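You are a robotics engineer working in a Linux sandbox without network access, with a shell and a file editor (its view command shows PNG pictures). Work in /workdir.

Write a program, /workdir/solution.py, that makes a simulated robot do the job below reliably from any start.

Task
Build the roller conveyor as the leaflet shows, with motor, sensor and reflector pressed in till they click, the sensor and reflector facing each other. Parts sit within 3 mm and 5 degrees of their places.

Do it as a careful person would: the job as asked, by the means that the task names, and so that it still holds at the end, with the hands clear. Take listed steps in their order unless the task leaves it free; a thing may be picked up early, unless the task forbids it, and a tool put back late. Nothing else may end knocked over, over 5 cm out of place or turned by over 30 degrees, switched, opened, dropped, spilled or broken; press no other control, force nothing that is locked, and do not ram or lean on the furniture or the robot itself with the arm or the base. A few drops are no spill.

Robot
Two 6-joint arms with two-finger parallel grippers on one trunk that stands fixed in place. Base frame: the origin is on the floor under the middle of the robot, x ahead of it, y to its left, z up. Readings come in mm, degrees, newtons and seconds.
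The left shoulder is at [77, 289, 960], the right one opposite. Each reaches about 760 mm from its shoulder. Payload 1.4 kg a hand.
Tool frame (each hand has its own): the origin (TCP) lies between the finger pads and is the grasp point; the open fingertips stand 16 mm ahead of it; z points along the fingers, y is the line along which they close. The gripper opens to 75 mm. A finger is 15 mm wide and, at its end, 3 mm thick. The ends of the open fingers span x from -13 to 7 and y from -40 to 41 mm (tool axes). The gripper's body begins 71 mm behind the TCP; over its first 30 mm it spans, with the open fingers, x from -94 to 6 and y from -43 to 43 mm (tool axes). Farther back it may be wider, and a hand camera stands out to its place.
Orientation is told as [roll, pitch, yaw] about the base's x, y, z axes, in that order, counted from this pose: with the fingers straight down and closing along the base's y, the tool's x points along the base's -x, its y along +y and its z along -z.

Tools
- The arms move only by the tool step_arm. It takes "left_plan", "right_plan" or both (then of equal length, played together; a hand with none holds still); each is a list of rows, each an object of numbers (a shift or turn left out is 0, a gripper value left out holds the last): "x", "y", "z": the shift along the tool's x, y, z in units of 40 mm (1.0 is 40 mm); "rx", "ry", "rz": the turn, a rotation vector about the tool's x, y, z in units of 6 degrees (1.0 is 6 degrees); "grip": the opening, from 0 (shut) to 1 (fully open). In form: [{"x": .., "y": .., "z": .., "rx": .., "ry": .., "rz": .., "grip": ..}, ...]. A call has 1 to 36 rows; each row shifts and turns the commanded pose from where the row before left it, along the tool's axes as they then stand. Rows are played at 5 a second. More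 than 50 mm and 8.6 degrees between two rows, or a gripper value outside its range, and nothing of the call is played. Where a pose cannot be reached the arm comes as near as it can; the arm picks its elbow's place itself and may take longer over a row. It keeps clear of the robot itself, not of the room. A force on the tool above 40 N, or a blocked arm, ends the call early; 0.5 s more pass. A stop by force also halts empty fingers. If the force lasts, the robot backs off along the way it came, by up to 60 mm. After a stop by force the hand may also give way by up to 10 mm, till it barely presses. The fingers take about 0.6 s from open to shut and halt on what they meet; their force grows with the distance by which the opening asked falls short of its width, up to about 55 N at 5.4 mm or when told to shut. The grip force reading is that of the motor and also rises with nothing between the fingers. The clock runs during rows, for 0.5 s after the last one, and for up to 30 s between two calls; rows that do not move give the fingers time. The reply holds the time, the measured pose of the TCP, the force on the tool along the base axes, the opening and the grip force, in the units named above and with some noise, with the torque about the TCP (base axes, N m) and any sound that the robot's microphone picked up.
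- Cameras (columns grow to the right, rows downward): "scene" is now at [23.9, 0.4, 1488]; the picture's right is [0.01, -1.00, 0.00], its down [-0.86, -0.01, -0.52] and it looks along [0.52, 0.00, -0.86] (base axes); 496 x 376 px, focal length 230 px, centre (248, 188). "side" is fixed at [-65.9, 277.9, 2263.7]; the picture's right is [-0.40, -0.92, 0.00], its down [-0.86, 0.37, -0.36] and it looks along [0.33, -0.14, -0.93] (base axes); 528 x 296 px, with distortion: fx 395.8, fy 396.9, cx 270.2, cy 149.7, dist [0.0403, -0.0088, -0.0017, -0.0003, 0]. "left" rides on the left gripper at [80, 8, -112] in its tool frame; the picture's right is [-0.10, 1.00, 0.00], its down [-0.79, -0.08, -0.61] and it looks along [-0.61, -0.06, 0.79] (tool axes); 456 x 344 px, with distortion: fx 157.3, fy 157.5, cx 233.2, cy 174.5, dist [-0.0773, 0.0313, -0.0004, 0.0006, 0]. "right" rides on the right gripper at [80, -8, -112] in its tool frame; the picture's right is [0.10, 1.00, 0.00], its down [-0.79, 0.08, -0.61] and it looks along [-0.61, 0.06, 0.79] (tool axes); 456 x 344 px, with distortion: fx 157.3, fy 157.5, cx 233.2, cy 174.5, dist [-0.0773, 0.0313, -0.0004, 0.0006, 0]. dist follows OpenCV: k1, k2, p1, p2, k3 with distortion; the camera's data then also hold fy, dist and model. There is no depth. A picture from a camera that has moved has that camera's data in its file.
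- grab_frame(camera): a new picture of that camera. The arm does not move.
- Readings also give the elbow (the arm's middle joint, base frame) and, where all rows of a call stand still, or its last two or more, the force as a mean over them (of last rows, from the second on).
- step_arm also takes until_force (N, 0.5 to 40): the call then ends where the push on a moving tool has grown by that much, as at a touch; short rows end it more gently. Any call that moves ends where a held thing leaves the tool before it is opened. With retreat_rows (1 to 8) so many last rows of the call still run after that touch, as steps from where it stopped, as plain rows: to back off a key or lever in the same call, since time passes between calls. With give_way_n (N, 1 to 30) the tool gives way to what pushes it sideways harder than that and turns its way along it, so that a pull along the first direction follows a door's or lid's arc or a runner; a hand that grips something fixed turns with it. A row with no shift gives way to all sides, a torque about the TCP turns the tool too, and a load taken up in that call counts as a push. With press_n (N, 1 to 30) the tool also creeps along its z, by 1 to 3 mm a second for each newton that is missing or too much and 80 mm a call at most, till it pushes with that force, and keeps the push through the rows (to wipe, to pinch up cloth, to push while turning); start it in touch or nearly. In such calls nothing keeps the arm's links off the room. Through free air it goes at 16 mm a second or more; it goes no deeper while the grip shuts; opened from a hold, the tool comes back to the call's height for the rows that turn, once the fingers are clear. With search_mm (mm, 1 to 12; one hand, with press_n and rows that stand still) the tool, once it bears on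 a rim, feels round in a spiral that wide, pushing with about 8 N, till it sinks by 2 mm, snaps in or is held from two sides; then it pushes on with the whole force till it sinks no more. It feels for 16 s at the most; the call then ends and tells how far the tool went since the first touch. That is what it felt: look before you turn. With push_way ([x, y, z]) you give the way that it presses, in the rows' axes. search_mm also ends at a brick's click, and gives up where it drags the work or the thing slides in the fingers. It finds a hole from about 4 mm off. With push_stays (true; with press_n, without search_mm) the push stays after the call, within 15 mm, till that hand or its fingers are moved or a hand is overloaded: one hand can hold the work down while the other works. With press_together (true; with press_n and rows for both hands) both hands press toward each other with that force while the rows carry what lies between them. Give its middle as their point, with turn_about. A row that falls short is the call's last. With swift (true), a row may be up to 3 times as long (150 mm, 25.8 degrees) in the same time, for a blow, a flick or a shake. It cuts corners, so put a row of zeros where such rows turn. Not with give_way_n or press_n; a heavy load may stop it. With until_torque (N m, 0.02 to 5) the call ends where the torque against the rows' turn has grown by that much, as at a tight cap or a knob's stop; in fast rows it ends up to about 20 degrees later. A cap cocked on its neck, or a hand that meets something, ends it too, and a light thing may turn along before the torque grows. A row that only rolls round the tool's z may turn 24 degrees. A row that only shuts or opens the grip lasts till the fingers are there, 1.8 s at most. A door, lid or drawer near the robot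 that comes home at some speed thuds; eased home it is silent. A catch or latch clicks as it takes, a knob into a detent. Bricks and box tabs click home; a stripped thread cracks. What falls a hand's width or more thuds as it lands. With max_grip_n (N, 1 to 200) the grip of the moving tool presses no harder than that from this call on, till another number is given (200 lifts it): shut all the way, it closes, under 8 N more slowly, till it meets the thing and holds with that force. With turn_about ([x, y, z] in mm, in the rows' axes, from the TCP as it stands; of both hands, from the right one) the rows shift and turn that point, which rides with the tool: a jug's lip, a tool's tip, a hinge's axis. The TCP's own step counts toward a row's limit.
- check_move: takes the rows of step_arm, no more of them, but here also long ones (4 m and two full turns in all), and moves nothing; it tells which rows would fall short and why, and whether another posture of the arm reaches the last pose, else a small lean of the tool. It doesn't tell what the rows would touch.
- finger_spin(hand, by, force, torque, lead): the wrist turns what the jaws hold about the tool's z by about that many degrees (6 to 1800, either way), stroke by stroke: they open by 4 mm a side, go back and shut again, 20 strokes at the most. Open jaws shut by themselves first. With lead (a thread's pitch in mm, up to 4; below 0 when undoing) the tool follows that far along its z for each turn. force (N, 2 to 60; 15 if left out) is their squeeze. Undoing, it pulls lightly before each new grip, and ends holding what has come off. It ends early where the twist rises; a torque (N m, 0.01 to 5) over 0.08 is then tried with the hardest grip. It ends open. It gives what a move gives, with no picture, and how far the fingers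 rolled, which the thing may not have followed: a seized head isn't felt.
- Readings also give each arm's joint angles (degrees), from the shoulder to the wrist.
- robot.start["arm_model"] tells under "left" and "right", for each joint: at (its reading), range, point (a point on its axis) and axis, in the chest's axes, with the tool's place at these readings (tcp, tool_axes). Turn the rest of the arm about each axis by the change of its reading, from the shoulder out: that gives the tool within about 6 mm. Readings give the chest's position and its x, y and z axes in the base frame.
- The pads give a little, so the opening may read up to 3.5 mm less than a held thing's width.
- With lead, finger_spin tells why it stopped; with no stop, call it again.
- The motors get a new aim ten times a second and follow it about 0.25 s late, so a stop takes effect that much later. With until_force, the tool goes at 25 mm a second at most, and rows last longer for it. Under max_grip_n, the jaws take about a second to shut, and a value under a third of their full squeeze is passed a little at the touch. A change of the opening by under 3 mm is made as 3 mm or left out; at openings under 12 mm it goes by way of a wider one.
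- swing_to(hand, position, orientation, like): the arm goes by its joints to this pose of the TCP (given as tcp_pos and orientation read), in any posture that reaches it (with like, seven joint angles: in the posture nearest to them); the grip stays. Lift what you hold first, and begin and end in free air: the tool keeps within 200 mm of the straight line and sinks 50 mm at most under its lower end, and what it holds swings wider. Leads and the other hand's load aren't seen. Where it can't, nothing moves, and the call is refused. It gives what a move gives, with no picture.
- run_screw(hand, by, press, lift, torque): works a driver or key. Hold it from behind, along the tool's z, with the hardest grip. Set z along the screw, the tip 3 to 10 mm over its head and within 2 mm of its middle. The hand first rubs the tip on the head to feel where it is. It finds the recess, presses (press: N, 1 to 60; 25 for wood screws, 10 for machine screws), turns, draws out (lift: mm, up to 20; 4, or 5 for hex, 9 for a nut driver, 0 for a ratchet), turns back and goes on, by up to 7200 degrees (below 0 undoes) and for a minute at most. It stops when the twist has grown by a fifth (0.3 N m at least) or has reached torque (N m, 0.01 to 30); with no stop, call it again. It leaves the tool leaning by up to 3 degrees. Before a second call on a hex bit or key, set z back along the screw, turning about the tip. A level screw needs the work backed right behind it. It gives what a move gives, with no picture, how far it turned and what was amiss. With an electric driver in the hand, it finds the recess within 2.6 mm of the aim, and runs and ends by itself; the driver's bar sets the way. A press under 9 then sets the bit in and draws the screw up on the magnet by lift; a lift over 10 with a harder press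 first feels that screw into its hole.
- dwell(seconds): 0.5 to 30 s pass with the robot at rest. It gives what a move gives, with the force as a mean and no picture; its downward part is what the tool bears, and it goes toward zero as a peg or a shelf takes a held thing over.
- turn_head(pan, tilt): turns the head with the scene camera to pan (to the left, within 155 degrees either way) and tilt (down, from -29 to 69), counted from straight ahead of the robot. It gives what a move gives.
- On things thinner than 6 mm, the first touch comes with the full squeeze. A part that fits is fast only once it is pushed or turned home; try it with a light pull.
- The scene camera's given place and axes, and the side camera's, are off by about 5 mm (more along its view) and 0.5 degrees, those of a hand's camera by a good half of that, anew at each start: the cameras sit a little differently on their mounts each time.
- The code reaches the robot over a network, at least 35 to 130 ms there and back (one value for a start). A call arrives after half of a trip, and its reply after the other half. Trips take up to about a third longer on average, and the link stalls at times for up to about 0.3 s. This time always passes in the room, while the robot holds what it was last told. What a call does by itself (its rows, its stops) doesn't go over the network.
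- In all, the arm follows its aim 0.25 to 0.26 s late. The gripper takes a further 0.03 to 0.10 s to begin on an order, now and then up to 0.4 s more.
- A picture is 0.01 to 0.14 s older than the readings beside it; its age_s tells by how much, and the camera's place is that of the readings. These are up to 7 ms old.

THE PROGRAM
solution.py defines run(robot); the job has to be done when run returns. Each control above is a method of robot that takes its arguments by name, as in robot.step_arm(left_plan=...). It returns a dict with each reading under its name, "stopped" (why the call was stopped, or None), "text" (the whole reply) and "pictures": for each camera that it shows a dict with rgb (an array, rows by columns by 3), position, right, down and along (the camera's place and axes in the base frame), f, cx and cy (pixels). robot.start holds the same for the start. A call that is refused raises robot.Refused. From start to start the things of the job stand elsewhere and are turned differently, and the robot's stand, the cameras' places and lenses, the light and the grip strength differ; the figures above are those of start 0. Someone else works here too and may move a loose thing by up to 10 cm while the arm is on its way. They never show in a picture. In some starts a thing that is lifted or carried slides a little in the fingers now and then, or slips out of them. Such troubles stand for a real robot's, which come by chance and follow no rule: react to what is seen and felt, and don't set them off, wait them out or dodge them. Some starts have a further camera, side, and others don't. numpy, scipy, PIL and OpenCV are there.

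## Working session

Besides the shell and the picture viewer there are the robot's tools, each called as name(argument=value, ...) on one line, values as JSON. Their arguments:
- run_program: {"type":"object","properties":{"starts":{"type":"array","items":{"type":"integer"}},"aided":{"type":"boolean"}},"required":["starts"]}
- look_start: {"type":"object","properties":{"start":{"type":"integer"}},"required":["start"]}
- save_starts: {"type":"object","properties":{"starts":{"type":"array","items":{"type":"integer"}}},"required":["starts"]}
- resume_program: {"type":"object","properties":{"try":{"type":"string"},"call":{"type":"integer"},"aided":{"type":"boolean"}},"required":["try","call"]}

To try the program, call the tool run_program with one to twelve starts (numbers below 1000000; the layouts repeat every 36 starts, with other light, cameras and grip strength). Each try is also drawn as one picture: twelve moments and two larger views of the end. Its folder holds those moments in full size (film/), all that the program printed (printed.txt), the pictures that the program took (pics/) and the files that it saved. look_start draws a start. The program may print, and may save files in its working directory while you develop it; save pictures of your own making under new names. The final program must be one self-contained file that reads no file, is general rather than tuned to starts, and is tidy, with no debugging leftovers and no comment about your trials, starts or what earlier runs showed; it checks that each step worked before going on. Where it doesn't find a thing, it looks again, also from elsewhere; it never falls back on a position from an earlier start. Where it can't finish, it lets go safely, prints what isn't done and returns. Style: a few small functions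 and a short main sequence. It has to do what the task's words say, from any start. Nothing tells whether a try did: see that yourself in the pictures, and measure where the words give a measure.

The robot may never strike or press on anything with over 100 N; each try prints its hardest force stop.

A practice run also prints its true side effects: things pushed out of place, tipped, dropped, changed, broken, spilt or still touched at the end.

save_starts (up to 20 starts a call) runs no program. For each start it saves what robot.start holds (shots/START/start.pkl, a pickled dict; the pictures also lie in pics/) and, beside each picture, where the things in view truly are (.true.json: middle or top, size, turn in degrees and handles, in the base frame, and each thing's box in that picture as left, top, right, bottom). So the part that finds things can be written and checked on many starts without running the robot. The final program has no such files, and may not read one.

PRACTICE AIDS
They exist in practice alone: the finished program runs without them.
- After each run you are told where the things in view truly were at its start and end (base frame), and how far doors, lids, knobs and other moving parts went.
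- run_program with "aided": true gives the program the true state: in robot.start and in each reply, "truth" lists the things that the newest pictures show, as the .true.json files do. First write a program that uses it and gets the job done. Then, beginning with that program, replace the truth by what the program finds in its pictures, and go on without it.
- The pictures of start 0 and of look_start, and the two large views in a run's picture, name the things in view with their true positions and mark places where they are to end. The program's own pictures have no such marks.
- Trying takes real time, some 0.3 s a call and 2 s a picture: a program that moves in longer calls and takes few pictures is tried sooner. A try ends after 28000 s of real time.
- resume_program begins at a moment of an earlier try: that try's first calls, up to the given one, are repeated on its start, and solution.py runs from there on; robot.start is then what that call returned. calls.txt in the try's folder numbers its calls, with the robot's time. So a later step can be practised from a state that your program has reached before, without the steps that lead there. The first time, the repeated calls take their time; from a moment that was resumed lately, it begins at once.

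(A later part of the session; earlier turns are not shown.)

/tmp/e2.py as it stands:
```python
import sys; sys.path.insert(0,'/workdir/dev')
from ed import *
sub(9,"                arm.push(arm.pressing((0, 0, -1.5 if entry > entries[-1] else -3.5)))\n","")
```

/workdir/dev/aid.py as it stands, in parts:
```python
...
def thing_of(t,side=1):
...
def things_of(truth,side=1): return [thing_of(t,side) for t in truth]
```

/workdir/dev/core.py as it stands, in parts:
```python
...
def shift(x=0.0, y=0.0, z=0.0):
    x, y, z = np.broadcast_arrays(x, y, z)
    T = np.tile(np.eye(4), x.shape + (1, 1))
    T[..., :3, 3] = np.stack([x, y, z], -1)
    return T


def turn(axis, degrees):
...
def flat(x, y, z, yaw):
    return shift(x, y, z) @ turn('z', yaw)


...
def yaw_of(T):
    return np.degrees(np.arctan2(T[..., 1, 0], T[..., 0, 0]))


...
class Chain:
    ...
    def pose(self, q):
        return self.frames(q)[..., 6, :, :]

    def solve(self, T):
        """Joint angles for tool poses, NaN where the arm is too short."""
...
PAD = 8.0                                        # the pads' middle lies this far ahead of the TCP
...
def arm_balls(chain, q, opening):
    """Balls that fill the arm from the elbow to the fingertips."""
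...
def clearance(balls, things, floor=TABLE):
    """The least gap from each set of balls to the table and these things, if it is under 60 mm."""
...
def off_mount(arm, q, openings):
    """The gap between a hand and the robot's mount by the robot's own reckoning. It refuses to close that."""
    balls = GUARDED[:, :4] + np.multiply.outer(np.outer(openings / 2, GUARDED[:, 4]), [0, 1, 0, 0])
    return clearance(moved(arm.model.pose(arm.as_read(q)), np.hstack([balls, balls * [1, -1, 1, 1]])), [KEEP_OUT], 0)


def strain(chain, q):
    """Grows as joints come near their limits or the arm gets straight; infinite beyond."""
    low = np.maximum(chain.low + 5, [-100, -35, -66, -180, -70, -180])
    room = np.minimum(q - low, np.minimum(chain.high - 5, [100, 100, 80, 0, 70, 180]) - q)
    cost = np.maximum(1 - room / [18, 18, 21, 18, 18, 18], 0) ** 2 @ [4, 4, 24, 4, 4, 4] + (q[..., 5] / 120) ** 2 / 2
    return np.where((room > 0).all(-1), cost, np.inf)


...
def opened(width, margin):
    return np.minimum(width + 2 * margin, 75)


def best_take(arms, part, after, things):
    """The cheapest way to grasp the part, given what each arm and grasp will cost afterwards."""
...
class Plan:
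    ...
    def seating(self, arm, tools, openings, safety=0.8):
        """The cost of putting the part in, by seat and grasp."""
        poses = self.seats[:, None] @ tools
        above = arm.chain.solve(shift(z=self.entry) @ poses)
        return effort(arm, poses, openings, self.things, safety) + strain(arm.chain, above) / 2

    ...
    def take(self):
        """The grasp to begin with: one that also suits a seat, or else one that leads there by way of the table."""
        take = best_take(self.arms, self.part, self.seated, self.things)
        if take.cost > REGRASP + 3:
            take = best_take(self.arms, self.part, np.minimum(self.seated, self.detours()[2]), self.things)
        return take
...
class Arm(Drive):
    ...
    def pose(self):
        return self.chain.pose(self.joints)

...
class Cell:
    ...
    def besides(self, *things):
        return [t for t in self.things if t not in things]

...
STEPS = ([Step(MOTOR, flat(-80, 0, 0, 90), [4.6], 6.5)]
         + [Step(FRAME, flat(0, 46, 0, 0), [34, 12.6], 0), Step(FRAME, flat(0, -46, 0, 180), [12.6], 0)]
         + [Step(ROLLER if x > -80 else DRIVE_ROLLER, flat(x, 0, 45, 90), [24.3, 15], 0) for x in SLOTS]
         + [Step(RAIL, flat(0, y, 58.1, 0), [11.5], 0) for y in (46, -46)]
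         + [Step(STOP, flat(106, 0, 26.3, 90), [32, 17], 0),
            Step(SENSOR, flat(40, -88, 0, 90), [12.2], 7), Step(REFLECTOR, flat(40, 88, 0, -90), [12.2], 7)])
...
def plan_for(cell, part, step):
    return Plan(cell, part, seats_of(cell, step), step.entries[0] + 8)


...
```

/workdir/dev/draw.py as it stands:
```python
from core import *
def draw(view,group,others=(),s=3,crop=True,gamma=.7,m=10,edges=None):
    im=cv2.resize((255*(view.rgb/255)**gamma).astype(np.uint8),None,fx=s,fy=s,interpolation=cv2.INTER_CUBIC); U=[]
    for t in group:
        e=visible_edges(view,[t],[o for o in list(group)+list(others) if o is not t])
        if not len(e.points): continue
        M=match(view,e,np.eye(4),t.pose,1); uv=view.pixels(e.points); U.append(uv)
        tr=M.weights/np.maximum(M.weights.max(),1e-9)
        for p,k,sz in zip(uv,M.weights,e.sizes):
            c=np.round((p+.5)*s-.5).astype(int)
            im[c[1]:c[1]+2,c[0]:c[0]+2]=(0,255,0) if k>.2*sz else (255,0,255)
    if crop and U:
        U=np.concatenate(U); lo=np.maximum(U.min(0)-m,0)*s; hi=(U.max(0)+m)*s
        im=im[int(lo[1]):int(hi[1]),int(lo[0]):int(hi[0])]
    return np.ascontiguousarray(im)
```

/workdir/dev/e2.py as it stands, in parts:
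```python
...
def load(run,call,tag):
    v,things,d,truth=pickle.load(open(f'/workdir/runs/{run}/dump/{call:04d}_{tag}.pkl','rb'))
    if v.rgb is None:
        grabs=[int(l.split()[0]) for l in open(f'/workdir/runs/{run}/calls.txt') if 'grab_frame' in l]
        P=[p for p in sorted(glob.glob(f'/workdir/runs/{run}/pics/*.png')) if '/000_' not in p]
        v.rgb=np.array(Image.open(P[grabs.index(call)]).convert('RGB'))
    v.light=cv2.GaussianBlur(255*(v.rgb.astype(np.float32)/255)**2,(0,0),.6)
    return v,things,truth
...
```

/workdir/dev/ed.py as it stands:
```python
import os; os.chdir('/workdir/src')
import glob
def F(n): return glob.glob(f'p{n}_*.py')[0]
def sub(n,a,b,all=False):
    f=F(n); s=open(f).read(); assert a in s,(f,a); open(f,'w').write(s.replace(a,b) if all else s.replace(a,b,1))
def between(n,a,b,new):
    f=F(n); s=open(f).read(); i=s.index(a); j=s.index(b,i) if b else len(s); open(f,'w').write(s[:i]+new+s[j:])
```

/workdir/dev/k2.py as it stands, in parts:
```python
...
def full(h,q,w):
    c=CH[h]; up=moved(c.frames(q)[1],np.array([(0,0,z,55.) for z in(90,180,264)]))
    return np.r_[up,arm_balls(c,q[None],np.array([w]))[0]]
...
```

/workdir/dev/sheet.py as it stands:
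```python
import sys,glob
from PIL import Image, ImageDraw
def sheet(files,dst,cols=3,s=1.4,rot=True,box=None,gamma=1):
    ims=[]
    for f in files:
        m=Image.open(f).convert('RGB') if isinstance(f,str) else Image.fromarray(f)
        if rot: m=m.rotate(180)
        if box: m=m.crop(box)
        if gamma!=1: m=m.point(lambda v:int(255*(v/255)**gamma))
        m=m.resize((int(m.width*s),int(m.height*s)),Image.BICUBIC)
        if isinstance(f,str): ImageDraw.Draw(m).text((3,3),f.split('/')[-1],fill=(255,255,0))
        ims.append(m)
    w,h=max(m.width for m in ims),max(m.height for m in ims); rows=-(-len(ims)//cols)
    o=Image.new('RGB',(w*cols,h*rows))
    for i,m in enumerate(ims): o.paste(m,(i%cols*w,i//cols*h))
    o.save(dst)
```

```bash
cd /workdir; ls runs | grep 028; cat dev/sm.py; cat dev/pic.py; grep -n "TROUBLE\|detour\|STEP" runs/028_start4/notes.txt | tail -22; grep -n "TROUBLE\|detour\|STEP" runs/028_start7/notes.txt | tail -12
```

```text
028_start1
028_start11
028_start13
028_start14
028_start16
028_start17
028_start27
028_start31
028_start4
028_start7
028_start8
028_start9
# one-line-per-step summary of runs
import sys,glob,re,os
for d in sorted(sum((glob.glob(f'/workdir/runs/{a}*') for a in sys.argv[1:]),[])):
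    if not os.path.exists(d+'/notes.txt'): continue
    print('==',os.path.basename(d)); out=[]; cur=None
    for l in open(d+'/notes.txt'):
        p=l.split(); k=p[2]
        if k=='STEP': cur=dict(n=p[3],name=p[-1],call=p[0],t=p[1],ev=[],a=0,g=0); out.append(cur)
        elif cur is None:
            if k in('EVENT','TROUBLE'): print('  ',l.strip()[:120])
        elif k=='END': print('  ',l.strip())
        elif k=='aimed': cur['a']+=1
        elif k=='gripped': cur['g']+=1
        elif k=='TROUBLE': cur['ev'].append(f'@{p[0]} '+' '.join(p[3:]).replace('the ',''))
        elif k=='EVENT': cur['ev'].append(f'@{p[0]} '+('snap' if 'snap' in l else ' '.join(p[4:])[:50]))
        elif k=='check' and p[3]!='True': cur['ev'].append(f'@{p[0]} check false')
        elif k=='watch' and p[3]=='inf': cur['ev'].append('nowatch')
    print('  '+' | '.join(f"{c['n']}:{c['name'][:4]}@{c['call']} g{c['g']}a{c['a']}"+(' ['+'; '.join(c['ev'])+']' if c['ev'] else '') for c in out), 'end', p[0],p[1])
import sys,glob,re,numpy as np
from PIL import Image
from sheet import sheet
def pic(run,call):
    d=f'/workdir/runs/{run}'; calls=[int(l.split()[0]) for l in open(d+'/calls.txt') if 'grab_frame' in l]
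    fs=sorted((f for f in glob.glob(d+'/pics/*.png') if not f.split('/')[-1].startswith('000')),key=lambda f:int(f.split('/')[-1].split('_')[0]))
    return fs[calls.index(call)]
if __name__=='__main__':
    ims=[]
    for a in sys.argv[3:]:
        run,c=a.split(':'); f=pic(run.replace('s','_start'),int(c)); im=np.array(Image.open(f).convert('RGB')); ims.append(im if 'scene' in f else np.ascontiguousarray(im[::-1,::-1]))
    sheet(ims,'/workdir/view/a.png',int(sys.argv[1]),float(sys.argv[2]),False)
28:48 123s STEP 0 motor
273:228 507s TROUBLE the motor does not go in
362:306 680s STEP 1 side frame
430:357 754s STEP 2 side frame
481:401 830s STEP 3 drive roller
498:414 867s detour inf 999.00
499:414 867s TROUBLE no way to put the drive roller down
501:420 885s detour inf 999.00
502:420 885s TROUBLE no way to put the drive roller down
504:423 894s detour inf 999.00
505:423 894s TROUBLE no way to put the drive roller down
507:426 904s detour inf 999.00
508:426 904s TROUBLE no way to put the drive roller down
510:429 913s detour inf 999.00
511:429 913s TROUBLE no way to put the drive roller down
513:432 923s detour inf 999.00
514:432 923s TROUBLE no way to put the drive roller down
919:761 1514s STEP 6 steel roller
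1062:866 1693s TROUBLE the bed is not where it was
1064:874 1714s detour inf 999.00
1065:874 1714s TROUBLE no way to put the steel roller down
1067:877 1723s detour inf 999.00
1068:877 1723s TROUBLE no way to put the steel roller down
1070:880 1731s detour inf 999.00
1071:880 1731s TROUBLE no way to put the steel roller down
1073:883 1740s detour inf 999.00
1074:883 1740s TROUBLE no way to put the steel roller down
1076:886 1748s detour inf 999.00
1077:886 1748s TROUBLE no way to put the steel roller down
```

```bash
cd /workdir; cat dev/mo1.py dev/e3.py dev/e2.py dev/pl1.py dev/aid.py
```

```text
import sys,glob,re
for d in sorted(sum((glob.glob(f'/workdir/runs/{a}*') for a in sys.argv[2:]),[])):
    L=open(d+'/notes.txt').read().split(' STEP ')
    for blk in L[1:]:
        if blk.split()[1]!=sys.argv[1]: continue
        take=''; out=[]
        for att in re.split(r' corner ',blk)[1:]:
            pre=blk[:blk.index(att)]; take=re.findall(r'take \S+ \S+ (\w)\w+ (\d+)',pre)[-1]; both=re.findall(r'both .* err (\[.*\])',pre)[-1]
            w=re.findall(r'watch (\S+)',pre)[-1]
            m=re.search(r'(bed .*\n(?:.*\n){0,1}?).* sunk (\S+) (\S+)',att)
            tr=re.findall(r'true (\[.*?\])',att[:att.find(' sunk')]) if ' sunk' in att else None
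            print(d[-11:].strip('s/'),''.join(take),'w',w[:4],'c',att.split('\n')[0].split()[-1],'err',both,'sunk',re.findall(r'sunk (\S+ \S+)',att),tr[-1] if tr else '', 'CLICK' if 'snap' in att else '',len(re.findall('press \d',att)))
import sys
from e2 import *
from sheet import sheet
ims=[]
for a in sys.argv[2:]:
    r,c,g=a.split(':'); v,t,_=load(r.replace('s','_start'),int(c),g); z=zoom(v,t[:1],s=3,m=22)[1]; k=min(380/z.shape[0],380/z.shape[1]); ims.append(cv2.resize(np.ascontiguousarray(z),None,fx=k,fy=k,interpolation=cv2.INTER_AREA))
sheet(ims,'/workdir/view/a.png',int(sys.argv[1]),1,False)
from harness import *
from PIL import Image
import glob
def load(run,call,tag):
    v,things,d,truth=pickle.load(open(f'/workdir/runs/{run}/dump/{call:04d}_{tag}.pkl','rb'))
    if v.rgb is None:
        grabs=[int(l.split()[0]) for l in open(f'/workdir/runs/{run}/calls.txt') if 'grab_frame' in l]
        P=[p for p in sorted(glob.glob(f'/workdir/runs/{run}/pics/*.png')) if '/000_' not in p]
        v.rgb=np.array(Image.open(P[grabs.index(call)]).convert('RGB'))
    v.light=cv2.GaussianBlur(255*(v.rgb.astype(np.float32)/255)**2,(0,0),.6)
    return v,things,truth
def zoom(v,things,s=8,m=25,group=None):
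    uv=v.pixels(apply(things[0].pose,things[0].kind.shape.corners)); lo=np.maximum(uv.min(0)-m,0).astype(int)*s; hi=(uv.max(0)+m).astype(int)*s
    return [draw(v,g,s=s,crop=False)[lo[1]:hi[1],lo[0]:hi[0]][::-1,::-1] for g in ([],things)]
if __name__=='__main__':
    from sheet import sheet
    ims=[]
    for r,c in (('017_start14',118),('017_start24',67)):
        v,t,_=load(r,c,'bed'); ims+=zoom(v,t,s=7,m=18)
    sheet([np.ascontiguousarray(i) for i in ims],'/workdir/view/a.png',2,1,False)
import sys,pickle,time
from aid import *
from lay import truth
class Fake(Cell):
    def __init__(s,n):
        d=pickle.load(open(f'../shots/{n}/start.pkl','rb')); s.arms=[Arm(type('R',(),{'start':d})(),h) for h in('left','right')]
        th=things_of(truth(n),1-2*(n%2)); s.things=th; bed=s.bed
        v=View(d['pictures']['scene']); balance(v,table_colour([v])); s.rim=table_rim(v)
        if not any(t.kind is LEAFLET for t in th): th.append(Thing(LEAFLET,shift(max(bed.pose[0,3]+180,600),bed.pose[1,3],740)))
        x=min(s.rim[:,0].min(),262); s.rim=np.repeat(np.array([(x,-450,0),(900,-450,0),(900,650,0),(x,650,0)],float),20,0)
        th.append(Thing(MOUNT,shift(0,0,820)))
if __name__=='__main__':
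  for s in map(int,sys.argv[1:]):
    cell=Fake(s); out=[]; t0=time.time(); bed=cell.bed
    for step in STEPS:
        kind=step.kind; txt=''
        C=[t for t in cell.things if t.kind is kind and not t.fitted]
        if not C: out.append('-'); continue
        seated=plan_for(cell,C[0],step).seated
        part=min(C,key=lambda p:best_take(cell.arms,p,np.minimum(seated,REGRASP+3),cell.besides(p)).cost) if len(C)>1 else C[0]
        for i in range(4):
            plan=plan_for(cell,part,step); k=plan.take()
            if k.tool is None: txt+='INF'; break
            dg=gap(k.tool,part.pose@kind.grips[k.grasp])[1]
            ai=cell.arms.index(k.arm); txt+='LR'[ai]+(f'{k.cost:.0f}')+(f'^{dg:.0f}' if dg>1 else '')+(f'e{-k.arm.chain.solve(k.tool)[2]:.0f}' if k.arm.chain.solve(k.tool)[2]<-52 else '')
            c=plan.seated[ai,k.grasp]
            if c<REGRASP: break
            P,on,_=plan.detours(); c2=on+effort(k.arm,P@kind.grips[k.grasp],opened(kind.widths[k.grasp],4),plan.things)
            if c<c2.min(): break
            part.pose=rested(kind,P[c2.argmin()],[])
        part.pose=plan.seats[0]; part.fitted=True; part.seat=inv(bed.pose)@part.pose; out.append(txt)
    print(s,np.round(bed.pose[:2,3]),round(yaw_of(bed.pose)),round(cell.rim[:,0].min()),' '.join(out),f'{time.time()-t0:.0f}s',flush=True)
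from core import *
KINDS={'conveyor bed':BED,'drive roller':DRIVE_ROLLER,'steel roller':ROLLER,'end stop':STOP,'gear motor':MOTOR,'guide rail':RAIL,'light sensor':SENSOR,'reflector':REFLECTOR,'post stand':STAND,'roller cradle':CRADLE,'side frame':FRAME}
def thing_of(t,side=1):
    k=KINDS.get(t['name'],LEAFLET); c=t['centre']; z=t['foot_top_z'][0]; y=t['yaw']
    if k in(ROLLER,DRIVE_ROLLER): T=flat(*c,y+90)
    elif k is FRAME: T=flat(c[0],c[1],c[2]-34.85,y+180)@shift(y=-11.5)
    elif k is MOTOR:
        T=flat(*c,y-90)@turn('x',side*t['tilt'])@shift(-8.5,0,-17)
    elif k in(STOP,SENSOR,REFLECTOR): T=flat(c[0],c[1],z,y+(90 if k is SENSOR else -90))
    elif k is BED: T=flat(c[0],c[1],z+11.3,y)
    elif k is LEAFLET: T=flat(c[0],c[1],740,y+90)@shift(-96)
    else: T=flat(c[0],c[1],z,y)
    return Thing(k,T)
def things_of(truth,side=1): return [thing_of(t,side) for t in truth]
```

```bash
cd /workdir; sed -n 481,500p runs/028_start4/notes.txt | cut -c1-190; echo; sed -n 919,945p runs/028_start7/notes.txt | cut -c1-190; echo ...; sed -n 1045,1065p runs/028_start7/notes.txt | cut -c1-190
```

```text
401 830s STEP 3 drive roller
404 845s refresh drive roller 1.00 1.25 4.85 off [2.0 -1.5 3.0]
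404 845s twins [1.25] [0] [1.25]
404 845s refresh sensor 0.74 0.70 10.32 off [2.8 4.7 -0.3]
404 845s refresh end stop 0.88 0.76 4.88 off [1.9 -0.2 1.4]
404 845s take drive roller 7.62 right 6 42.00
406 859s refresh drive roller 1.00 1.25 4.73 off [1.2 -5.7 2.4]
406 859s twins [1.25] [0] [2.49]
406 859s refresh end stop 1.00 1.04 5.59 off [2.3 -5.5 1.7]
408 861s close 30 0.76 78.19 [0.1 0.8 2.8 -0.1 -0.1 -0.3]
408 861s close 30 0.74 144.65 [0.2 0.1 1.5 0.0 0.0 -0.0]
410 864s nudge [2.1 -0.2 0.9] [-0.0 -0.1 -0.0] [0.00 -0.24 -0.00 -0.28 0.00 -0.15]
411 864s close 0 0.76 86.24 [1.1 0.9 2.3 -0.1 -0.1 -0.2]
411 864s close 0 0.65 233.75 [-0.0 0.6 1.8 -0.1 -0.1 -0.1]
411 864s twins [0.96] [0] [3.46]
412 865s gripped 20.90 22 [-1.2 0.3 2.4 -0.2 0.3 0.3]
414 867s load 0.80 0 [-0.4 -0.1 -0.5 -0.0 -0.6 -0.0] 20.90
414 867s detour inf 999.00
414 867s TROUBLE no way to put the drive roller down
420 885s follow 0.97 2.17 off [2.6 -2.6 -0.7]

761 1514s STEP 6 steel roller
765 1532s refresh steel roller 1.00 0.49 7.60 off [8.6 2.1 -1.7]
765 1532s twins [0.46] [0] [0.46]
765 1532s take steel roller 15.81 right 160 62.00
767 1543s refresh steel roller 1.00 0.94 7.68 off [6.6 4.9 4.7]
767 1543s twins [0.89] [0] [1.35]
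769 1545s close 30 0.80 92.34 [-1.8 -0.1 -1.5 -0.2 -0.1 0.1]
769 1545s close 30 0.45 182.54 [2.7 -2.5 -2.3 -0.2 -0.1 -0.7]
771 1549s nudge [3.1 -0.7 0.6] [-0.1 -0.1 -0.0] [0.00 -0.00 -0.00 -0.96 0.00 0.68]
772 1549s close 0 0.56 85.29 [-2.7 1.6 2.0 -0.3 -0.1 -1.1]
772 1549s close 0 0.41 265.53 [1.1 -0.7 -0.5 -0.2 -0.1 -1.0]
772 1549s twins [0.52] [0] [1.87]
773 1551s nudge [-0.9 -1.5 -1.0] [-0.0 0.1 -0.6] [0.00 0.25 0.00 -0.00 -0.84 -1.22]
774 1552s gripped 20.50 22 [0.2 0.1 -1.0 -0.2 0.8 -0.4]
776 1554s load 0.34 0 [-0.1 0.1 -0.6 -0.0 -0.7 0.0] 20.50
778 1567s watch 8.62 324.45 123.40
780 1574s view 0.65 480.69 [-1.7 -2.0 -0.1 0.6 -0.3 0.2]
780 1574s bed [-2.7 -10.5 39.9 1.5 2.0 0.3] true [35.5 -14.8 86.7] err [1.6 11.5 -0.6]
781 1574s view 0.68 618.15 [-1.6 1.5 -0.0 -0.6 0.0 -0.6]
781 1574s load 0.43 0 [-1.2 0.3 -0.3 -0.0 0.2 -0.2] 20.50
781 1574s both [-1.7 -10.3 40.3 1.5 2.2 0.5] true [35.5 -14.8 86.7] err [1.2 12.7 -0.3]
783 1576s view 0.68 440.37 [-1.9 -2.8 0.5 0.6 -0.4 0.2]
783 1576s bed [-1.1 -7.9 19.7 -0.2 0.4 -0.3] true [40.5 -14.6 66.7] err [1.0 13.1 -0.5]
785 1578s view 0.69 431.83 [-1.6 -2.3 2.7 0.7 -0.5 0.3]
785 1578s bed [1.9 -12.6 29.8 -0.7 -0.8 -0.4] true [41.4 -11.6 77.7] err [1.0 13.1 -0.4]
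785 1578s aimed [-0.3 -0.1 -0.0 -0.3 0.3 0.1] [0.1 0.2 1.0] 2
786 1580s dipped 24.30 [-1.4 -6.1 21.1 0.2 0.1 -0.2]
...
853 1671s bed [1.0 -10.7 25.7 -2.1 -0.6 -1.4] true [45.2 -5.4 69.7] err [-3.6 6.1 3.1]
855 1679s view 0.45 182.14 [-0.6 -4.4 -1.2 0.4 0.1 -1.8]
855 1679s bed [1.8 -5.5 20.3 -2.0 0.0 2.0] true [40.2 -5.6 65.7] err [-1.5 7.0 0.3]
855 1679s rubbed 24.30 [1.8 -5.5 20.3 -2.0 0.0 2.0]
857 1682s watch 8.46 323.00 109.96
859 1687s view 0.67 365.47 [-1.7 -5.8 3.6 1.0 -0.6 -0.2]
859 1687s bed [6.4 -17.2 41.4 -2.3 0.3 0.7] true [42.2 -4.5 89.7] err [0.3 10.6 0.1]
860 1687s view 0.68 720.33 [-0.2 0.9 -1.2 -0.2 0.1 -0.0]
860 1687s load 0.64 0 [-0.1 0.0 0.3 0.0 1.0 -0.1] 20.50
860 1687s both [6.4 -17.4 41.5 -2.3 1.3 0.8] true [42.2 -4.5 89.7] err [0.3 10.7 0.2]
862 1689s view 0.50 307.79 [-0.8 -0.3 0.2 0.5 -0.3 0.7]
862 1689s bed [-3.3 -15.7 37.4 -1.4 -0.7 -1.3] true [45.4 -9.4 84.7] err [-3.0 5.9 0.9]
864 1691s view 0.43 173.02 [-1.0 -0.4 1.3 0.6 -0.5 1.1]
864 1691s bed [1.2 -11.4 29.4 -0.8 -0.6 -0.6] true [44.2 -5.5 75.7] err [-3.2 6.4 0.8]
864 1691s aimed [0.3 0.9 0.6 -0.2 0.3 0.4] [0.2 0.2 1.0] 2
865 1693s dipped 24.30 [1.1 -8.4 22.5 -0.2 -0.3 -0.5]
866 1693s view 0.40 176.56 [-1.2 -0.6 0.3 -0.2 -0.5 0.4]
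866 1693s TROUBLE the bed is not where it was
874 1714s follow 1.10 0.49 off [0.1 8.1 0.6]
874 1714s detour inf 999.00
874 1714s TROUBLE no way to put the steel roller down
```

```bash
cd /workdir/dev; cat > /tmp/a1.py <<'EOF'
from harness import *
cell,i,n=pickle.load(open('../runs/028_start4/step3.pkl','rb'))
step=STEPS[i]; part=[t for t in cell.things if t.kind is step.kind][0]
plan=plan_for(cell,part,step); print(cell.bed.pose[:3,3],yaw_of(cell.bed.pose))
np.set_printoptions(precision=1,suppress=True,linewidth=170)
for ai,arm in enumerate(cell.arms):
    print(arm.side,np.isfinite(plan.seated[ai]).sum(),plan.seated[ai].min())
arm=cell.arms[1]; g=part.kind.grips[6]
print(plan.seating(arm,g,30),plan.seating(arm,g,29,0))
poses=plan.seats@g
q=arm.chain.solve(poses); print(q); print(arm.chain.solve(shift(z=plan.entry)@poses)); print(clearance(arm_balls(arm.chain,np.nan_to_num(q),np.full(len(q),29.)),plan.things))
EOF
PYTHONPATH=. python /tmp/a1.py
```

```text
Traceback (most recent call last):
  File "/tmp/a1.py", line 1, in <module>
    from harness import *
  File "/workdir/dev/harness.py", line 3, in <module>
    import pickle,time,core,traceback,copyreg
  File "/workdir/dev/core.py", line 8, in <module>
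    import cv2
ModuleNotFoundError: No module named 'cv2'
```

```bash
cd /workdir/dev; echo $PYTHONPATH; cp /tmp/a1.py a1.py; python a1.py
```

```text
[514.04878957 180.19531235 750.04397517] -95.35243392639163
left 104 4.3621184685272907e-07
right 0 inf
[[inf]
 [inf]
 [inf]
 [inf]
 [inf]
 [inf]
 [inf]
 [inf]
 [inf]
 [inf]
 [inf]
 [inf]
 [inf]
 [inf]] [[inf]
 [inf]
 [inf]
 [inf]
 [inf]
 [inf]
 [inf]
 [inf]
 [inf]
 [inf]
 [inf]
 [inf]
 [inf]
 [inf]]
[[ 47.8   nan   nan   nan   1.3 -53.3]
 [ 49.2   nan   nan   nan  -4.5 -54.9]
 [ 46.4   nan   nan   nan   7.4 -52.5]
 [ 50.4   nan   nan   nan  -9.8 -57.2]
 [ 45.    nan   nan   nan  13.8 -52.6]
 [ 51.5   nan   nan   nan -14.6 -60.1]
 [ 43.5   nan   nan   nan  20.2 -53.6]
 [ 53.6   nan   nan   nan   1.3 120.9]
 [ 52.3   nan   nan   nan   6.6 121.6]
 [ 54.8   nan   nan   nan  -3.6 119.5]
 [ 50.9   nan   nan   nan  12.1 121.6]
 [ 55.9   nan   nan   nan  -8.1 117.5]
 [ 49.6   nan   nan   nan  17.8 120.6]
 [ 56.9   nan   nan   nan -12.2 115. ]]
[[ 47.8   nan   nan   nan   1.3 -53.3]
 [ 49.1   nan   nan   nan  -4.5 -54.9]
 [ 46.4   nan   nan   nan   7.4 -52.5]
 [ 50.3   nan   nan   nan  -9.8 -57.1]
 [ 44.9   nan   nan   nan  13.8 -52.5]
 [ 51.4   nan   nan   nan -14.7 -60. ]
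 [ 43.5   nan   nan   nan  20.3 -53.5]
 [ 53.5   nan   nan   nan   1.3 121. ]
 [ 52.2   nan   nan   nan   6.6 121.7]
 [ 54.8   nan   nan   nan  -3.6 119.6]
 [ 50.9   nan   nan   nan  12.2 121.6]
 [ 55.9   nan   nan   nan  -8.2 117.6]
 [ 49.5   nan   nan   nan  17.8 120.6]
 [ 56.9   nan   nan   nan -12.2 115. ]]
[60. 60. 60. 60. 60. 60. 60. 60. 60. 60. 60. 60. 60. 60.]
```

```bash
cd /workdir/dev; grep -n "STEP 9" -A14 ../runs/028_start9/notes.txt | cut -c1-150; cat > a1.py <<'EOF'
from harness import *
cell,i,n=pickle.load(open('../runs/028_start9/step9.pkl','rb'))
np.set_printoptions(precision=1,suppress=True,linewidth=170)
step=STEPS[i]; part=[t for t in cell.things if t.kind is step.kind and not t.fitted][0]
for t in cell.things:
    if not t.fitted: print(t.kind.name,t.pose[:3,3],round(yaw_of(t.pose)))
print([a.errors[18:21] for a in cell.arms])
plan=plan_for(cell,part,step)
for ai,arm in enumerate(cell.arms):
    print(arm.side,np.isfinite(plan.seated[ai]).sum(),plan.seated[ai].min())
print(plan.take()[::2])
print(best_take(cell.arms,part,0*np.nan_to_num(plan.seated,posinf=0),cell.besides(part))[::2])
EOF
python a1.py
```

```text
578:489 957s STEP 9 guide rail
579-492 972s refresh guide rail 1.00 1.25 0.72 off [-4.4 3.3 0.1]
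580-492 972s twins [1.25] [0] [2.52]
581-492 972s take guide rail inf left 0 None
582-492 972s TROUBLE no way to grasp the guide rail
583-497 986s follow 0.90 1.32 off [-3.2 2.7 1.2]
584-499 992s refresh guide rail 0.88 1.10 2.84 off [-2.5 4.4 -1.0]
585-499 992s twins [1.10] [0] [3.62]
586-499 992s take guide rail inf left 0 None
587-499 992s TROUBLE no way to grasp the guide rail
588-504 1003s follow 0.90 1.33 off [-3.1 2.6 1.2]
589-506 1010s refresh guide rail 1.00 1.34 2.58 off [-3.8 4.2 0.4]
590-506 1010s twins [1.34] [0] [4.96]
591-506 1010s take guide rail inf left 0 None
592-506 1010s TROUBLE no way to grasp the guide rail
mount [  6.2   4.1 815.7] 0
bed [402.3 110.5 752.8] -82
leaflet [598.8  85.4 742.8] 10
guide rail [192.4 322.1 740. ] -90
cradle [ 327.3 -226.   741.4] 82
stand [ 486.  -140.9  740.8] -88
end stop [ 449.6 -299.2  743.4] 13
sensor [ 486.2 -105.1  747.1] 2
reflector [ 488.6 -171.9  747.5] -178
[array([ 3.1,  4.3, -3.3]), array([-8.9,  3.8,  0.2])]
left 92 0.07047034624584478
right 54 0.07207450203786177
(inf, 0, None)
(inf, 0, None)
```

```bash
cd /workdir/dev; python sm.py 028_start27 028_start14 | cut -c1-1500; grep -n "STEP 9" -A60 ../runs/028_start27/notes.txt | grep -v " view \| nudge " | cut -c1-150 | head -50
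```

```text
== 028_start14
  0:moto@45 g3a1 [@132 snap] | 1:fram@136 g1a2 | 2:fram@192 g1a1 | 3:roll@239 g1a2 | 4:roll@284 g2a2 [@296 [stopped in row 7 (right hand): the held thing lef; @296 right arm was held up] | 5:roll@356 g1a1 | 6:roll@397 g1a1 | 7:roll@442 g1a2 | 8:rail@492 g1a1 | 9:rail@538 g1a1 | 10:stop@572 g1a4 | 11:sens@657 g1a1 [@687 snap] | 12:refl@691 g2a6 [@827 [stopped in row 6 (right hand): the arm was blocke; @828 [stopped in row 10 (right hand): the arm was block; @829 [stopped in row 9 (right hand): the arm was blocke; @882 reflector does not go in; @889 [right hand out of reach, approached as far as the; @889 right arm was held up; @891 [right hand out of reach, approached as far as the; @891 right arm was held up; @893 [right hand out of reach, approached as far as the; @893 right arm was held up; @895 [right hand out of reach, approached as far as the; @895 right arm was held up; @897 [right hand out of reach, approached as far as the; @897 right arm was held up] end 897 1581s
== 028_start27
  0:moto@46 g2a3 [@155 [stopped in row 6 (left hand): the arm was blocked; nowatch; @179 snap] | 1:fram@183 g1a2 | 2:fram@238 g1a1 | 3:roll@275 g1a6 | 4:roll@384 g1a2 | 5:roll@433 g1a2 | 6:roll@480 g1a2 | 7:roll@536 g1a2 | 8:rail@601 g2a36 [@700 guide rail does not go in; @792 guide rail does not go in; @884 guide rail does not go in; @972 guide rail does not go in; @1066 guide rail does not go in; @1187 guide rail does not go in] end 1187 2087s
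```

```bash
cd /workdir/dev; grep -n "STEP 8" -A75 ../runs/028_start27/notes.txt | grep -v " view \| nudge " | cut -c1-150 | head -44; cat > a1.py <<'EOF'
from harness import *
import core
cell,i,n=pickle.load(open('../runs/028_start9/step9.pkl','rb'))
np.set_printoptions(precision=1,suppress=True,linewidth=170)
step=STEPS[i]; part=[t for t in cell.things if t.kind is step.kind and not t.fitted][0]
kind=part.kind
exact = part.pose @ kind.grips
pads = exact @ shift(z=PAD)
about = flat(*pads[:, :3, 3].T, np.degrees(np.arctan2(pads[:, 0, 1], -pads[:, 1, 1])))
res=[]
for lean in (-45,-40,-35,-30,-20,0,20,30,35,40,45):
  for skew in (0,-15,15,-30,30):
    tools = about @ turn('z', skew) @ turn('x', lean) @ inv(about) @ exact
    for arm in cell.arms[:1]:
        q=arm.chain.solve(tools); ok=np.isfinite(strain(arm.chain,q))
        if not ok.any(): continue
        w=opened(kind.widths,5+abs(skew)/3+abs(lean)/5)[ok]
        b=arm_balls(arm.chain,q[ok],w); c=clearance(b,cell.things); cm=clearance(b,cell.things[:1],0); om=off_mount(arm,q[ok],w)
        j=c.argmax(); res.append((lean,skew,ok.sum(),round(c[j],1),round(cm[j],1),round(om[j],1),np.flatnonzero(ok)[j],q[ok][j]))
for r in sorted(res,key=lambda r:-r[3])[:12]: print(r)
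EOF
python a1.py
```

```text
751:601 1088s STEP 8 guide rail
752-605 1104s refresh guide rail 1.00 1.33 1.96 off [7.7 -3.2 -0.8]
753-605 1104s twins [1.33] [0] [2.65]
754-605 1104s take guide rail 3.38 left 17 34.00
755-607 1109s refresh guide rail 1.00 1.14 2.55 off [5.8 -4.5 -1.3]
756-607 1109s twins [1.14] [0] [3.79]
757-607 1109s refresh guide rail 0.73 1.18 3.60 off [6.2 -5.0 -0.0]
758-609 1112s close 30 0.92 131.10 [0.7 0.1 -0.6 0.1 -0.2 -0.1]
759-609 1112s close 30 0.89 247.61 [0.4 -0.1 -0.1 0.1 -0.1 -0.0]
760-611 1114s close 0 0.90 119.92 [-0.3 0.3 -1.0 -0.1 -0.4 0.0]
761-611 1114s close 0 0.88 367.47 [-0.1 0.1 -0.4 0.0 -0.2 0.0]
762-611 1114s twins [1.01] [0] [4.80]
763-612 1115s gripped 13.30 14 [1.2 0.3 1.2 -0.0 -0.3 -0.0]
764-614 1118s load 0.84 0 [-0.2 -0.2 -0.2 -0.0 -0.2 -0.0] 13.30
765-615 1124s watch 6.07 324.85 65.36
767-618 1133s bed [0.1 -3.8 49.2 -0.8 0.7 -0.1] true [-0.7 42.0 114.7] err [1.0 1.3 0.6]
769-619 1133s load 0.81 0 [0.1 0.1 -0.5 -0.1 0.0 -0.3] 13.30
770-619 1133s both [0.1 -3.8 49.7 -0.8 0.7 0.1] true [0.3 42.0 114.7] err [0.1 1.2 1.1]
772-621 1136s bed [-1.2 -1.5 13.0 -0.3 0.1 0.2] true [-1.8 45.0 77.7] err [0.7 0.4 1.4]
775-623 1138s bed [-0.3 3.4 15.4 1.0 -0.1 -0.1] true [-0.9 49.0 79.7] err [0.7 1.1 1.8]
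778-625 1139s bed [0.0 1.9 20.0 1.1 -0.3 -0.0] true [0.2 47.0 83.7] err [-0.1 1.6 2.4]
779-625 1139s aimed [0.5 -0.2 -0.5 0.2 0.2 0.0] [0.3 -0.0 1.0] 3
780-626 1141s dipped 11.50 [-0.1 -1.9 10.2 -0.2 -0.2 -0.1]
782-627 1141s bed [-0.3 -2.0 12.7 -0.0 -0.2 -0.0] true [-0.8 44.0 76.7] err [0.5 0.9 2.1]
784-629 1149s bed [-0.6 -6.9 12.2 -1.3 -0.2 -0.4] true [-0.7 39.0 77.7] err [0.2 1.1 0.6]
785-629 1149s rubbed 11.50 [-0.6 -6.9 12.2 -1.3 -0.2 -0.4]
786-631 1152s watch 10.34 324.86 64.48
788-633 1155s bed [-0.4 -6.6 43.9 -0.7 -0.0 -0.5] true [-0.7 39.0 108.7] err [0.5 1.3 1.3]
790-634 1155s load 0.79 0 [-0.2 0.0 -0.1 -0.1 -0.5 -0.2] 13.30
791-634 1155s both [-0.7 -6.2 44.0 -0.8 0.5 -0.4] true [-0.7 39.0 108.7] err [0.2 1.3 1.4]
793-636 1158s bed [-1.2 1.3 21.0 0.3 -0.0 0.4] true [-1.8 46.0 85.7] err [0.6 1.6 1.4]
796-638 1159s bed [-0.8 2.3 19.6 0.5 -0.2 0.4] true [-0.8 47.0 83.7] err [0.1 1.6 2.0]
799-640 1161s bed [0.7 2.8 20.3 0.8 -0.6 -0.0] true [0.2 48.0 83.7] err [0.5 1.0 2.7]
800-640 1161s aimed [-0.1 0.6 -0.8 0.5 -0.1 0.0] [0.3 -0.0 1.0] 3
801-641 1162s dipped 11.50 [0.5 0.8 11.8 -0.1 -0.5 0.0]
803-642 1162s bed [0.6 1.2 13.4 0.2 -0.6 -0.1] true [0.2 47.0 76.7] err [0.4 0.5 2.8]
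805-644 1170s bed [0.1 -0.8 12.3 0.3 -0.2 -0.9] true [0.2 45.0 77.7] err [-0.1 0.5 0.7]
806-644 1170s rubbed 11.50 [0.1 -0.8 12.3 0.3 -0.2 -0.9]
807-646 1174s watch 4.98 324.84 64.94
809-648 1176s bed [-0.2 -2.3 41.7 -0.0 -0.1 -0.9] true [-0.8 43.0 106.7] err [0.7 1.1 1.1]
811-649 1176s load 0.76 0 [0.1 0.0 0.2 -0.1 -0.5 -0.1] 13.10
812-649 1176s both [0.1 -2.0 41.6 -0.1 0.5 -1.0] true [-0.8 43.0 106.7] err [0.8 1.0 1.0]
814-651 1179s bed [-1.0 2.3 17.7 0.5 -0.1 0.1] true [-1.8 47.0 82.7] err [0.6 1.3 1.1]
817-653 1180s bed [-0.1 1.2 16.6 0.4 -0.5 -0.0] true [-0.8 46.0 80.7] err [0.5 1.2 2.0]
(0, -30, np.int64(46), np.float64(0.3), np.float64(0.5), np.float64(6.5), np.int64(79), array([ 45.9,  43.7,  31.1, -40.4,  -6.1,  12.9]))
(0, 30, np.int64(55), np.float64(-1.2), np.float64(-1.2), np.float64(4.5), np.int64(89), array([-40.3,  40.6,  38.2, -45.3,   9.3, -17.6]))
(-20, 0, np.int64(51), np.float64(-2.7), np.float64(0.4), np.float64(14.1), np.int64(96), array([ -2.3,  20. ,  58. , -55.6,  -1. ,  92.1]))
(20, 0, np.int64(50), np.float64(-2.7), np.float64(0.4), np.float64(13.0), np.int64(86), array([-26.5,  22.3,  53.2, -55.3,  -9.9, -65.2]))
(-20, -15, np.int64(52), np.float64(-4.5), np.float64(1.5), np.float64(9.9), np.int64(96), array([ -7.2,  21.4,  55.5, -54.6,   2.6,  82.7]))
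(20, 15, np.int64(51), np.float64(-4.5), np.float64(1.4), np.float64(8.8), np.int64(86), array([-21.2,  22. ,  53.4, -57. , -12.8, -55.8]))
(20, -15, np.int64(48), np.float64(-5.4), np.float64(5.8), np.float64(13.0), np.int64(81), array([   4.1,   29.5,   51.1,  -45. ,  -33. , -111.3]))
(-20, 15, np.int64(51), np.float64(-5.6), np.float64(6.7), np.float64(15.6), np.int64(70), array([  0.1,  32.8,  50.8, -47.3,  42.8, 109.1]))
(-30, 0, np.int64(52), np.float64(-6.0), np.float64(13.7), np.float64(20.5), np.int64(96), array([ -2. ,  29.7,  48.9, -46.2,  -1.2,  91.7]))
(30, 0, np.int64(52), np.float64(-6.0), np.float64(13.7), np.float64(19.6), np.int64(86), array([-23.6,  31.4,  44.4, -45.6, -12.5, -69.7]))
(-20, -30, np.int64(52), np.float64(-6.3), np.float64(-5.9), np.float64(7.2), np.int64(96), array([-12.4,  22.3,  53.8, -54.5,   5.9,  73.4]))
(20, 30, np.int64(53), np.float64(-6.3), np.float64(-6.2), np.float64(6.2), np.int64(86), array([-15.9,  21.2,  54.6, -59.6, -15.4, -46.2]))
```

```bash
cd /workdir/dev; grep " check " ../runs/028_start27/notes.txt | cut -c1-150; ls ../runs/028_start27/ov | sed -n '/06[34]/p' | head -20 | tr '\n' ' '; python - <<'EOF'
from e2 import *
from sheet import sheet
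ims=[]
for c,g in ((644,'bed'),(649,'both'),(642,'bed')):
    v,t,tr=load('028_start27',c,g); ims.append(draw(v,[],s=2,crop=False)[::-1,::-1].copy())
    if c==649:
        ims.append(draw(v,t,s=2,crop=False)[::-1,::-1].copy())
        T=things_of(tr); b=[x for x in T if x.kind is BED][0]
        for x,r in zip(T,tr):
            if x.kind in (FRAME,RAIL): print(x.kind.name,(inv(b.pose)@x.pose)[:3,3].round(1),round(yaw_of(inv(b.pose)@x.pose),1),r.get('tilt'))
sheet(ims,'/workdir/view/a.png',2,.9,False)
EOF
```

```text
183 414s check True 0.72 81.82 [-1.2 0.1 -0.4 1.4 2.1 0.4] true [-80.2 8.6 16.8] err [0.2 -0.1 0.3]
238 501s check True 0.73 371.48 [0.3 1.0 0.1 -0.4 0.2 -0.0] true [-0.0 58.0 34.7] err [0.0 -0.5 0.1]
275 568s check True 0.74 429.93 [0.2 1.3 0.5 0.7 -0.1 -0.2] true [-1.0 -58.0 34.7] err [1.0 0.5 0.2]
384 729s check True 0.73 85.47 [1.9 0.3 0.0 -0.2 0.1 0.7] true [-81.0 1.6 44.7] err [1.1 -1.2 0.3]
433 805s check True 0.55 111.53 [-1.4 -0.1 -0.2 -0.2 -1.1 -0.0] true [-40.0 -1.7 44.7] err [0.2 2.0 0.3]
480 890s check True 0.54 106.66 [-0.7 0.1 1.4 -0.1 -0.6 0.3] true [-1.0 -0.0 44.7] err [1.2 0.2 0.3]
536 980s check True 0.70 79.65 [-0.2 0.0 -2.5 -0.2 0.1 0.7] true [40.0 -1.3 44.7] err [0.1 1.6 0.3]
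601 1088s check True 0.68 94.26 [-0.5 -0.5 -0.2 -0.5 -1.0 0.5] true [80.0 -0.6 44.7] err [-0.0 1.0 0.3]
0633_bed.jpg 0634_both.jpg 0634_load.jpg 0636_bed.jpg 0638_bed.jpg 0640_bed.jpg 0642_bed.jpg 0644_bed.jpg 0648_bed.jpg 0649_both.jpg 0649_load.jpg 1064_bed.jpg side frame [ 0.  43.5  0.9] -0.0 4
guide rail [-303.6 -200.3  -11.3] 144.0 0
side frame [  0.  -46.5  -0.1] 180.0 0
guide rail [-0.8 43.  98.7] 179.0 1
```

View /workdir/view/a.png

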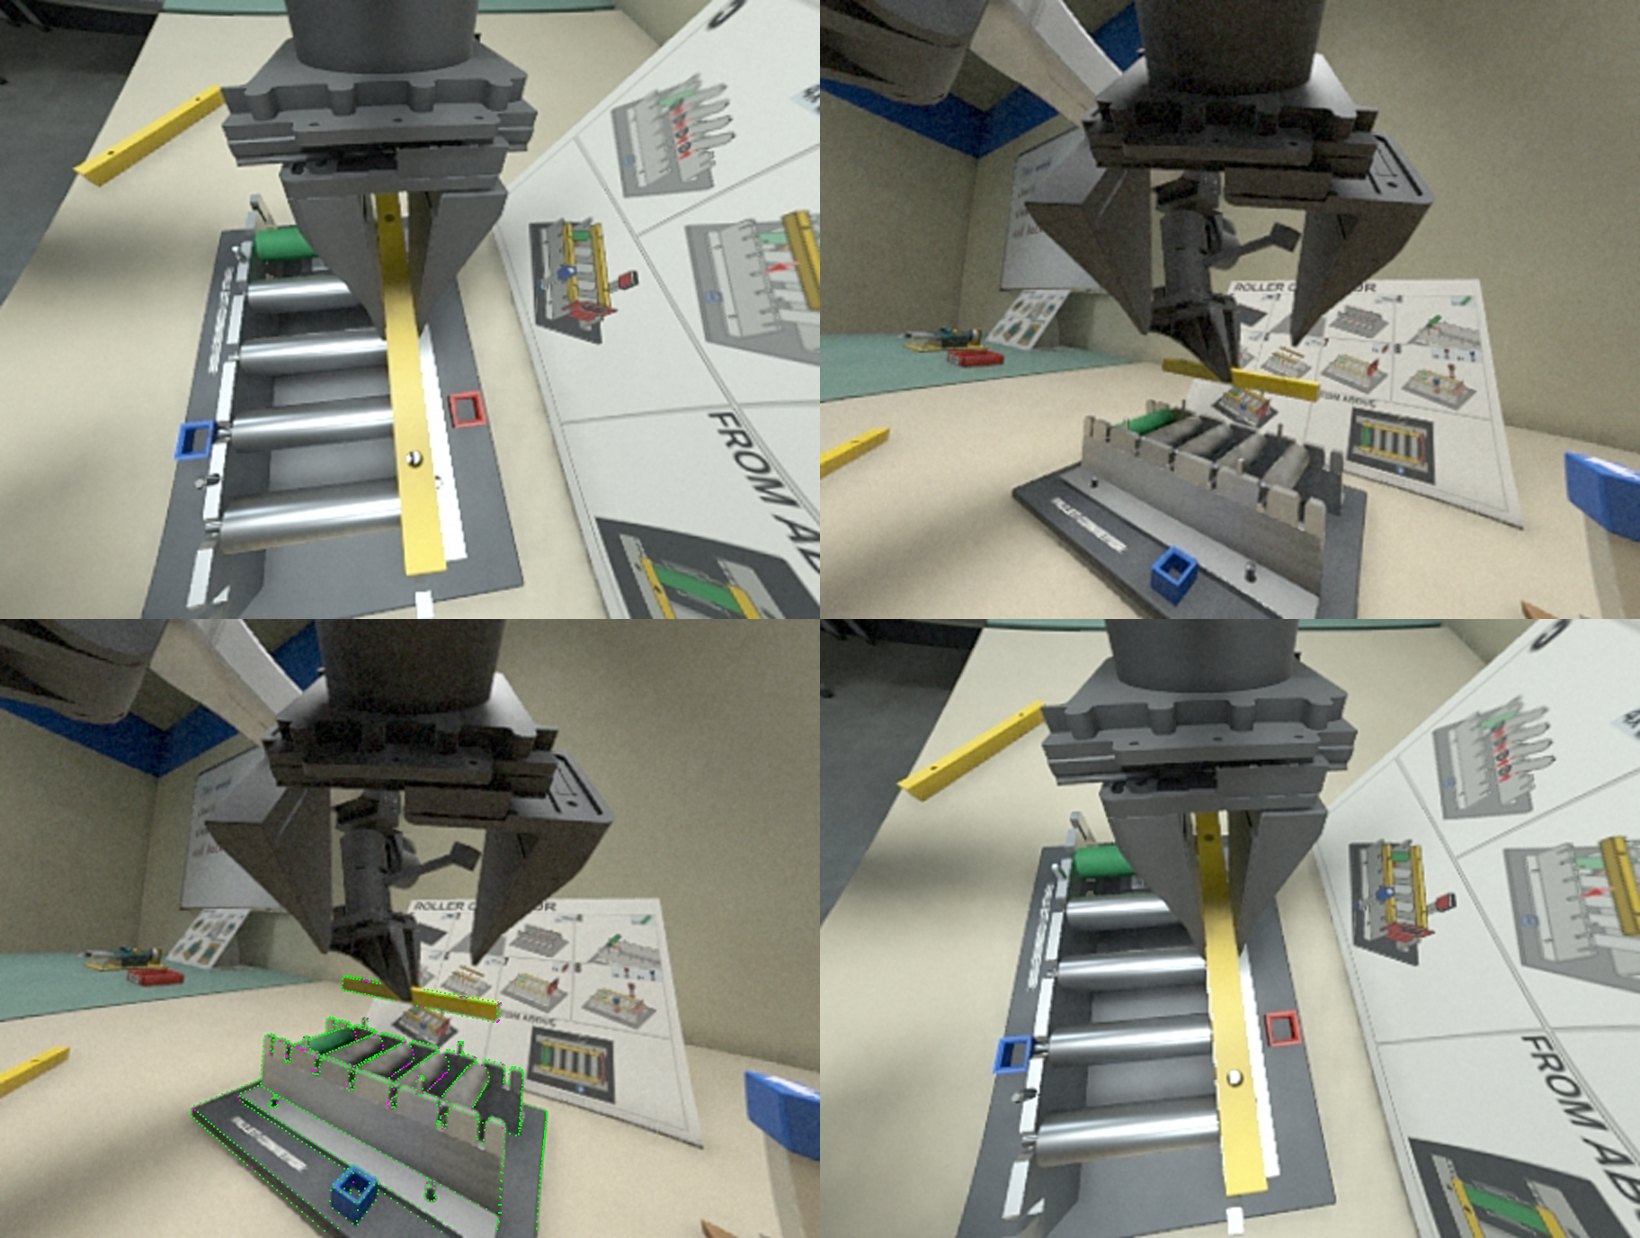

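```bash
cd /workdir/dev; cat > ft1.py <<'EOF'
import sys
from e2 import *
for d in sorted(sum((glob.glob(f'/workdir/runs/{a}*') for a in sys.argv[1:]),[])):
    out=[]; last=None
    for f in sorted(glob.glob(d+'/dump/*_b*.pkl')+glob.glob(d+'/dump/*_check.pkl')):
        tr=pickle.load(open(f,'rb'))[3]
        b=[r for r in tr if r['name']=='conveyor bed']
        if not b: continue
        B=thing_of(b[0]).pose
        s=tuple(sorted((int(np.sign((inv(B)@thing_of(r).pose)[1,3])),r.get('tilt')) for r in tr if r['name']=='side frame' and norm((inv(B)@thing_of(r).pose)[:3,3]*[1,0,1])<4 and r.get('tilt')>1))
        if s!=last and (s or last): out.append(f'{f.split("/")[-1][:4]}{s}')
        last=s
    print(d.split('/')[-1],' '.join(out)[:400])
EOF
python ft1.py 028 026
```

```text
026_start1 
026_start11 0171((1, 2),) 0181() 0234((-1, 2),) 0252()
026_start13 
026_start14 0251((1, 2),) 0261() 0621((1, 2),) 0659()
026_start15 0770((-1, 3),) 0773((-1, 2),) 0813()
026_start2 0177((1, 2),) 0184()
026_start23 0653((1, 3),) 0657((1, 2),) 0668()
026_start4 
026_start6 0194((1, 2),) 0212()
026_start7 
026_start8 
026_start9 0286((-1, 4),) 0290()
028_start1 
028_start11 
028_start13 
028_start14 0618((1, 2),) 0622()
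028_start16 
028_start17 
028_start27 0228((1, 2),) 0238() 0302((-1, 6),) 0304() 0317((-1, 2),) 0320() 0629((1, 4),) 0661((1, 3),) 0762((1, 2),) 0764((1, 3),) 0920((1, 2),) 0922((1, 3),) 1123((1, 2),) 1125((1, 3),)
028_start31 
028_start4 
028_start7 0466((1, 2),) 0469()
028_start8 0325((-1, 3),) 0328()
028_start9 0403((1, 2),) 0406()
```

```bash
cd /workdir/dev; python mo1.py reflector 028 026 024 | cut -c1-150; python mo1.py sensor 028 026 024 | cut -c1-150
```

```text
/workdir/dev/mo1.py:12: SyntaxWarning: invalid escape sequence '\d'
  print(d[-11:].strip('s/'),''.join(take),'w',w[:4],'c',att.split('\n')[0].split()[-1],'err',both,'sunk',re.findall(r'sunk (\S+ \S+)',att),tr[-1] if tr else '', 'CLICK' if 'snap' in att else '',len(re.findall('press \d',att)))
Traceback (most recent call last):
  File "/workdir/dev/mo1.py", line 8, in <module>
    pre=blk[:blk.index(att)]; take=re.findall(r'take \S+ \S+ (\w)\w+ (\d+)',pre)[-1]; both=re.findall(r'both .* err (\[.*\])',pre)[-1]
                                   ~~~~~~~~~~~~~~~~~~~~~~~~~~~~~~~~~~~~~~~~~~~~~^^^^
IndexError: list index out of range
/workdir/dev/mo1.py:12: SyntaxWarning: invalid escape sequence '\d'
  print(d[-11:].strip('s/'),''.join(take),'w',w[:4],'c',att.split('\n')[0].split()[-1],'err',both,'sunk',re.findall(r'sunk (\S+ \S+)',att),tr[-1] if tr else '', 'CLICK' if 'snap' in att else '',len(re.findall('press \d',att)))
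Traceback (most recent call last):
  File "/workdir/dev/mo1.py", line 8, in <module>
    pre=blk[:blk.index(att)]; take=re.findall(r'take \S+ \S+ (\w)\w+ (\d+)',pre)[-1]; both=re.findall(r'both .* err (\[.*\])',pre)[-1]
                                   ~~~~~~~~~~~~~~~~~~~~~~~~~~~~~~~~~~~~~~~~~~~~~^^^^
IndexError: list index out of range
```

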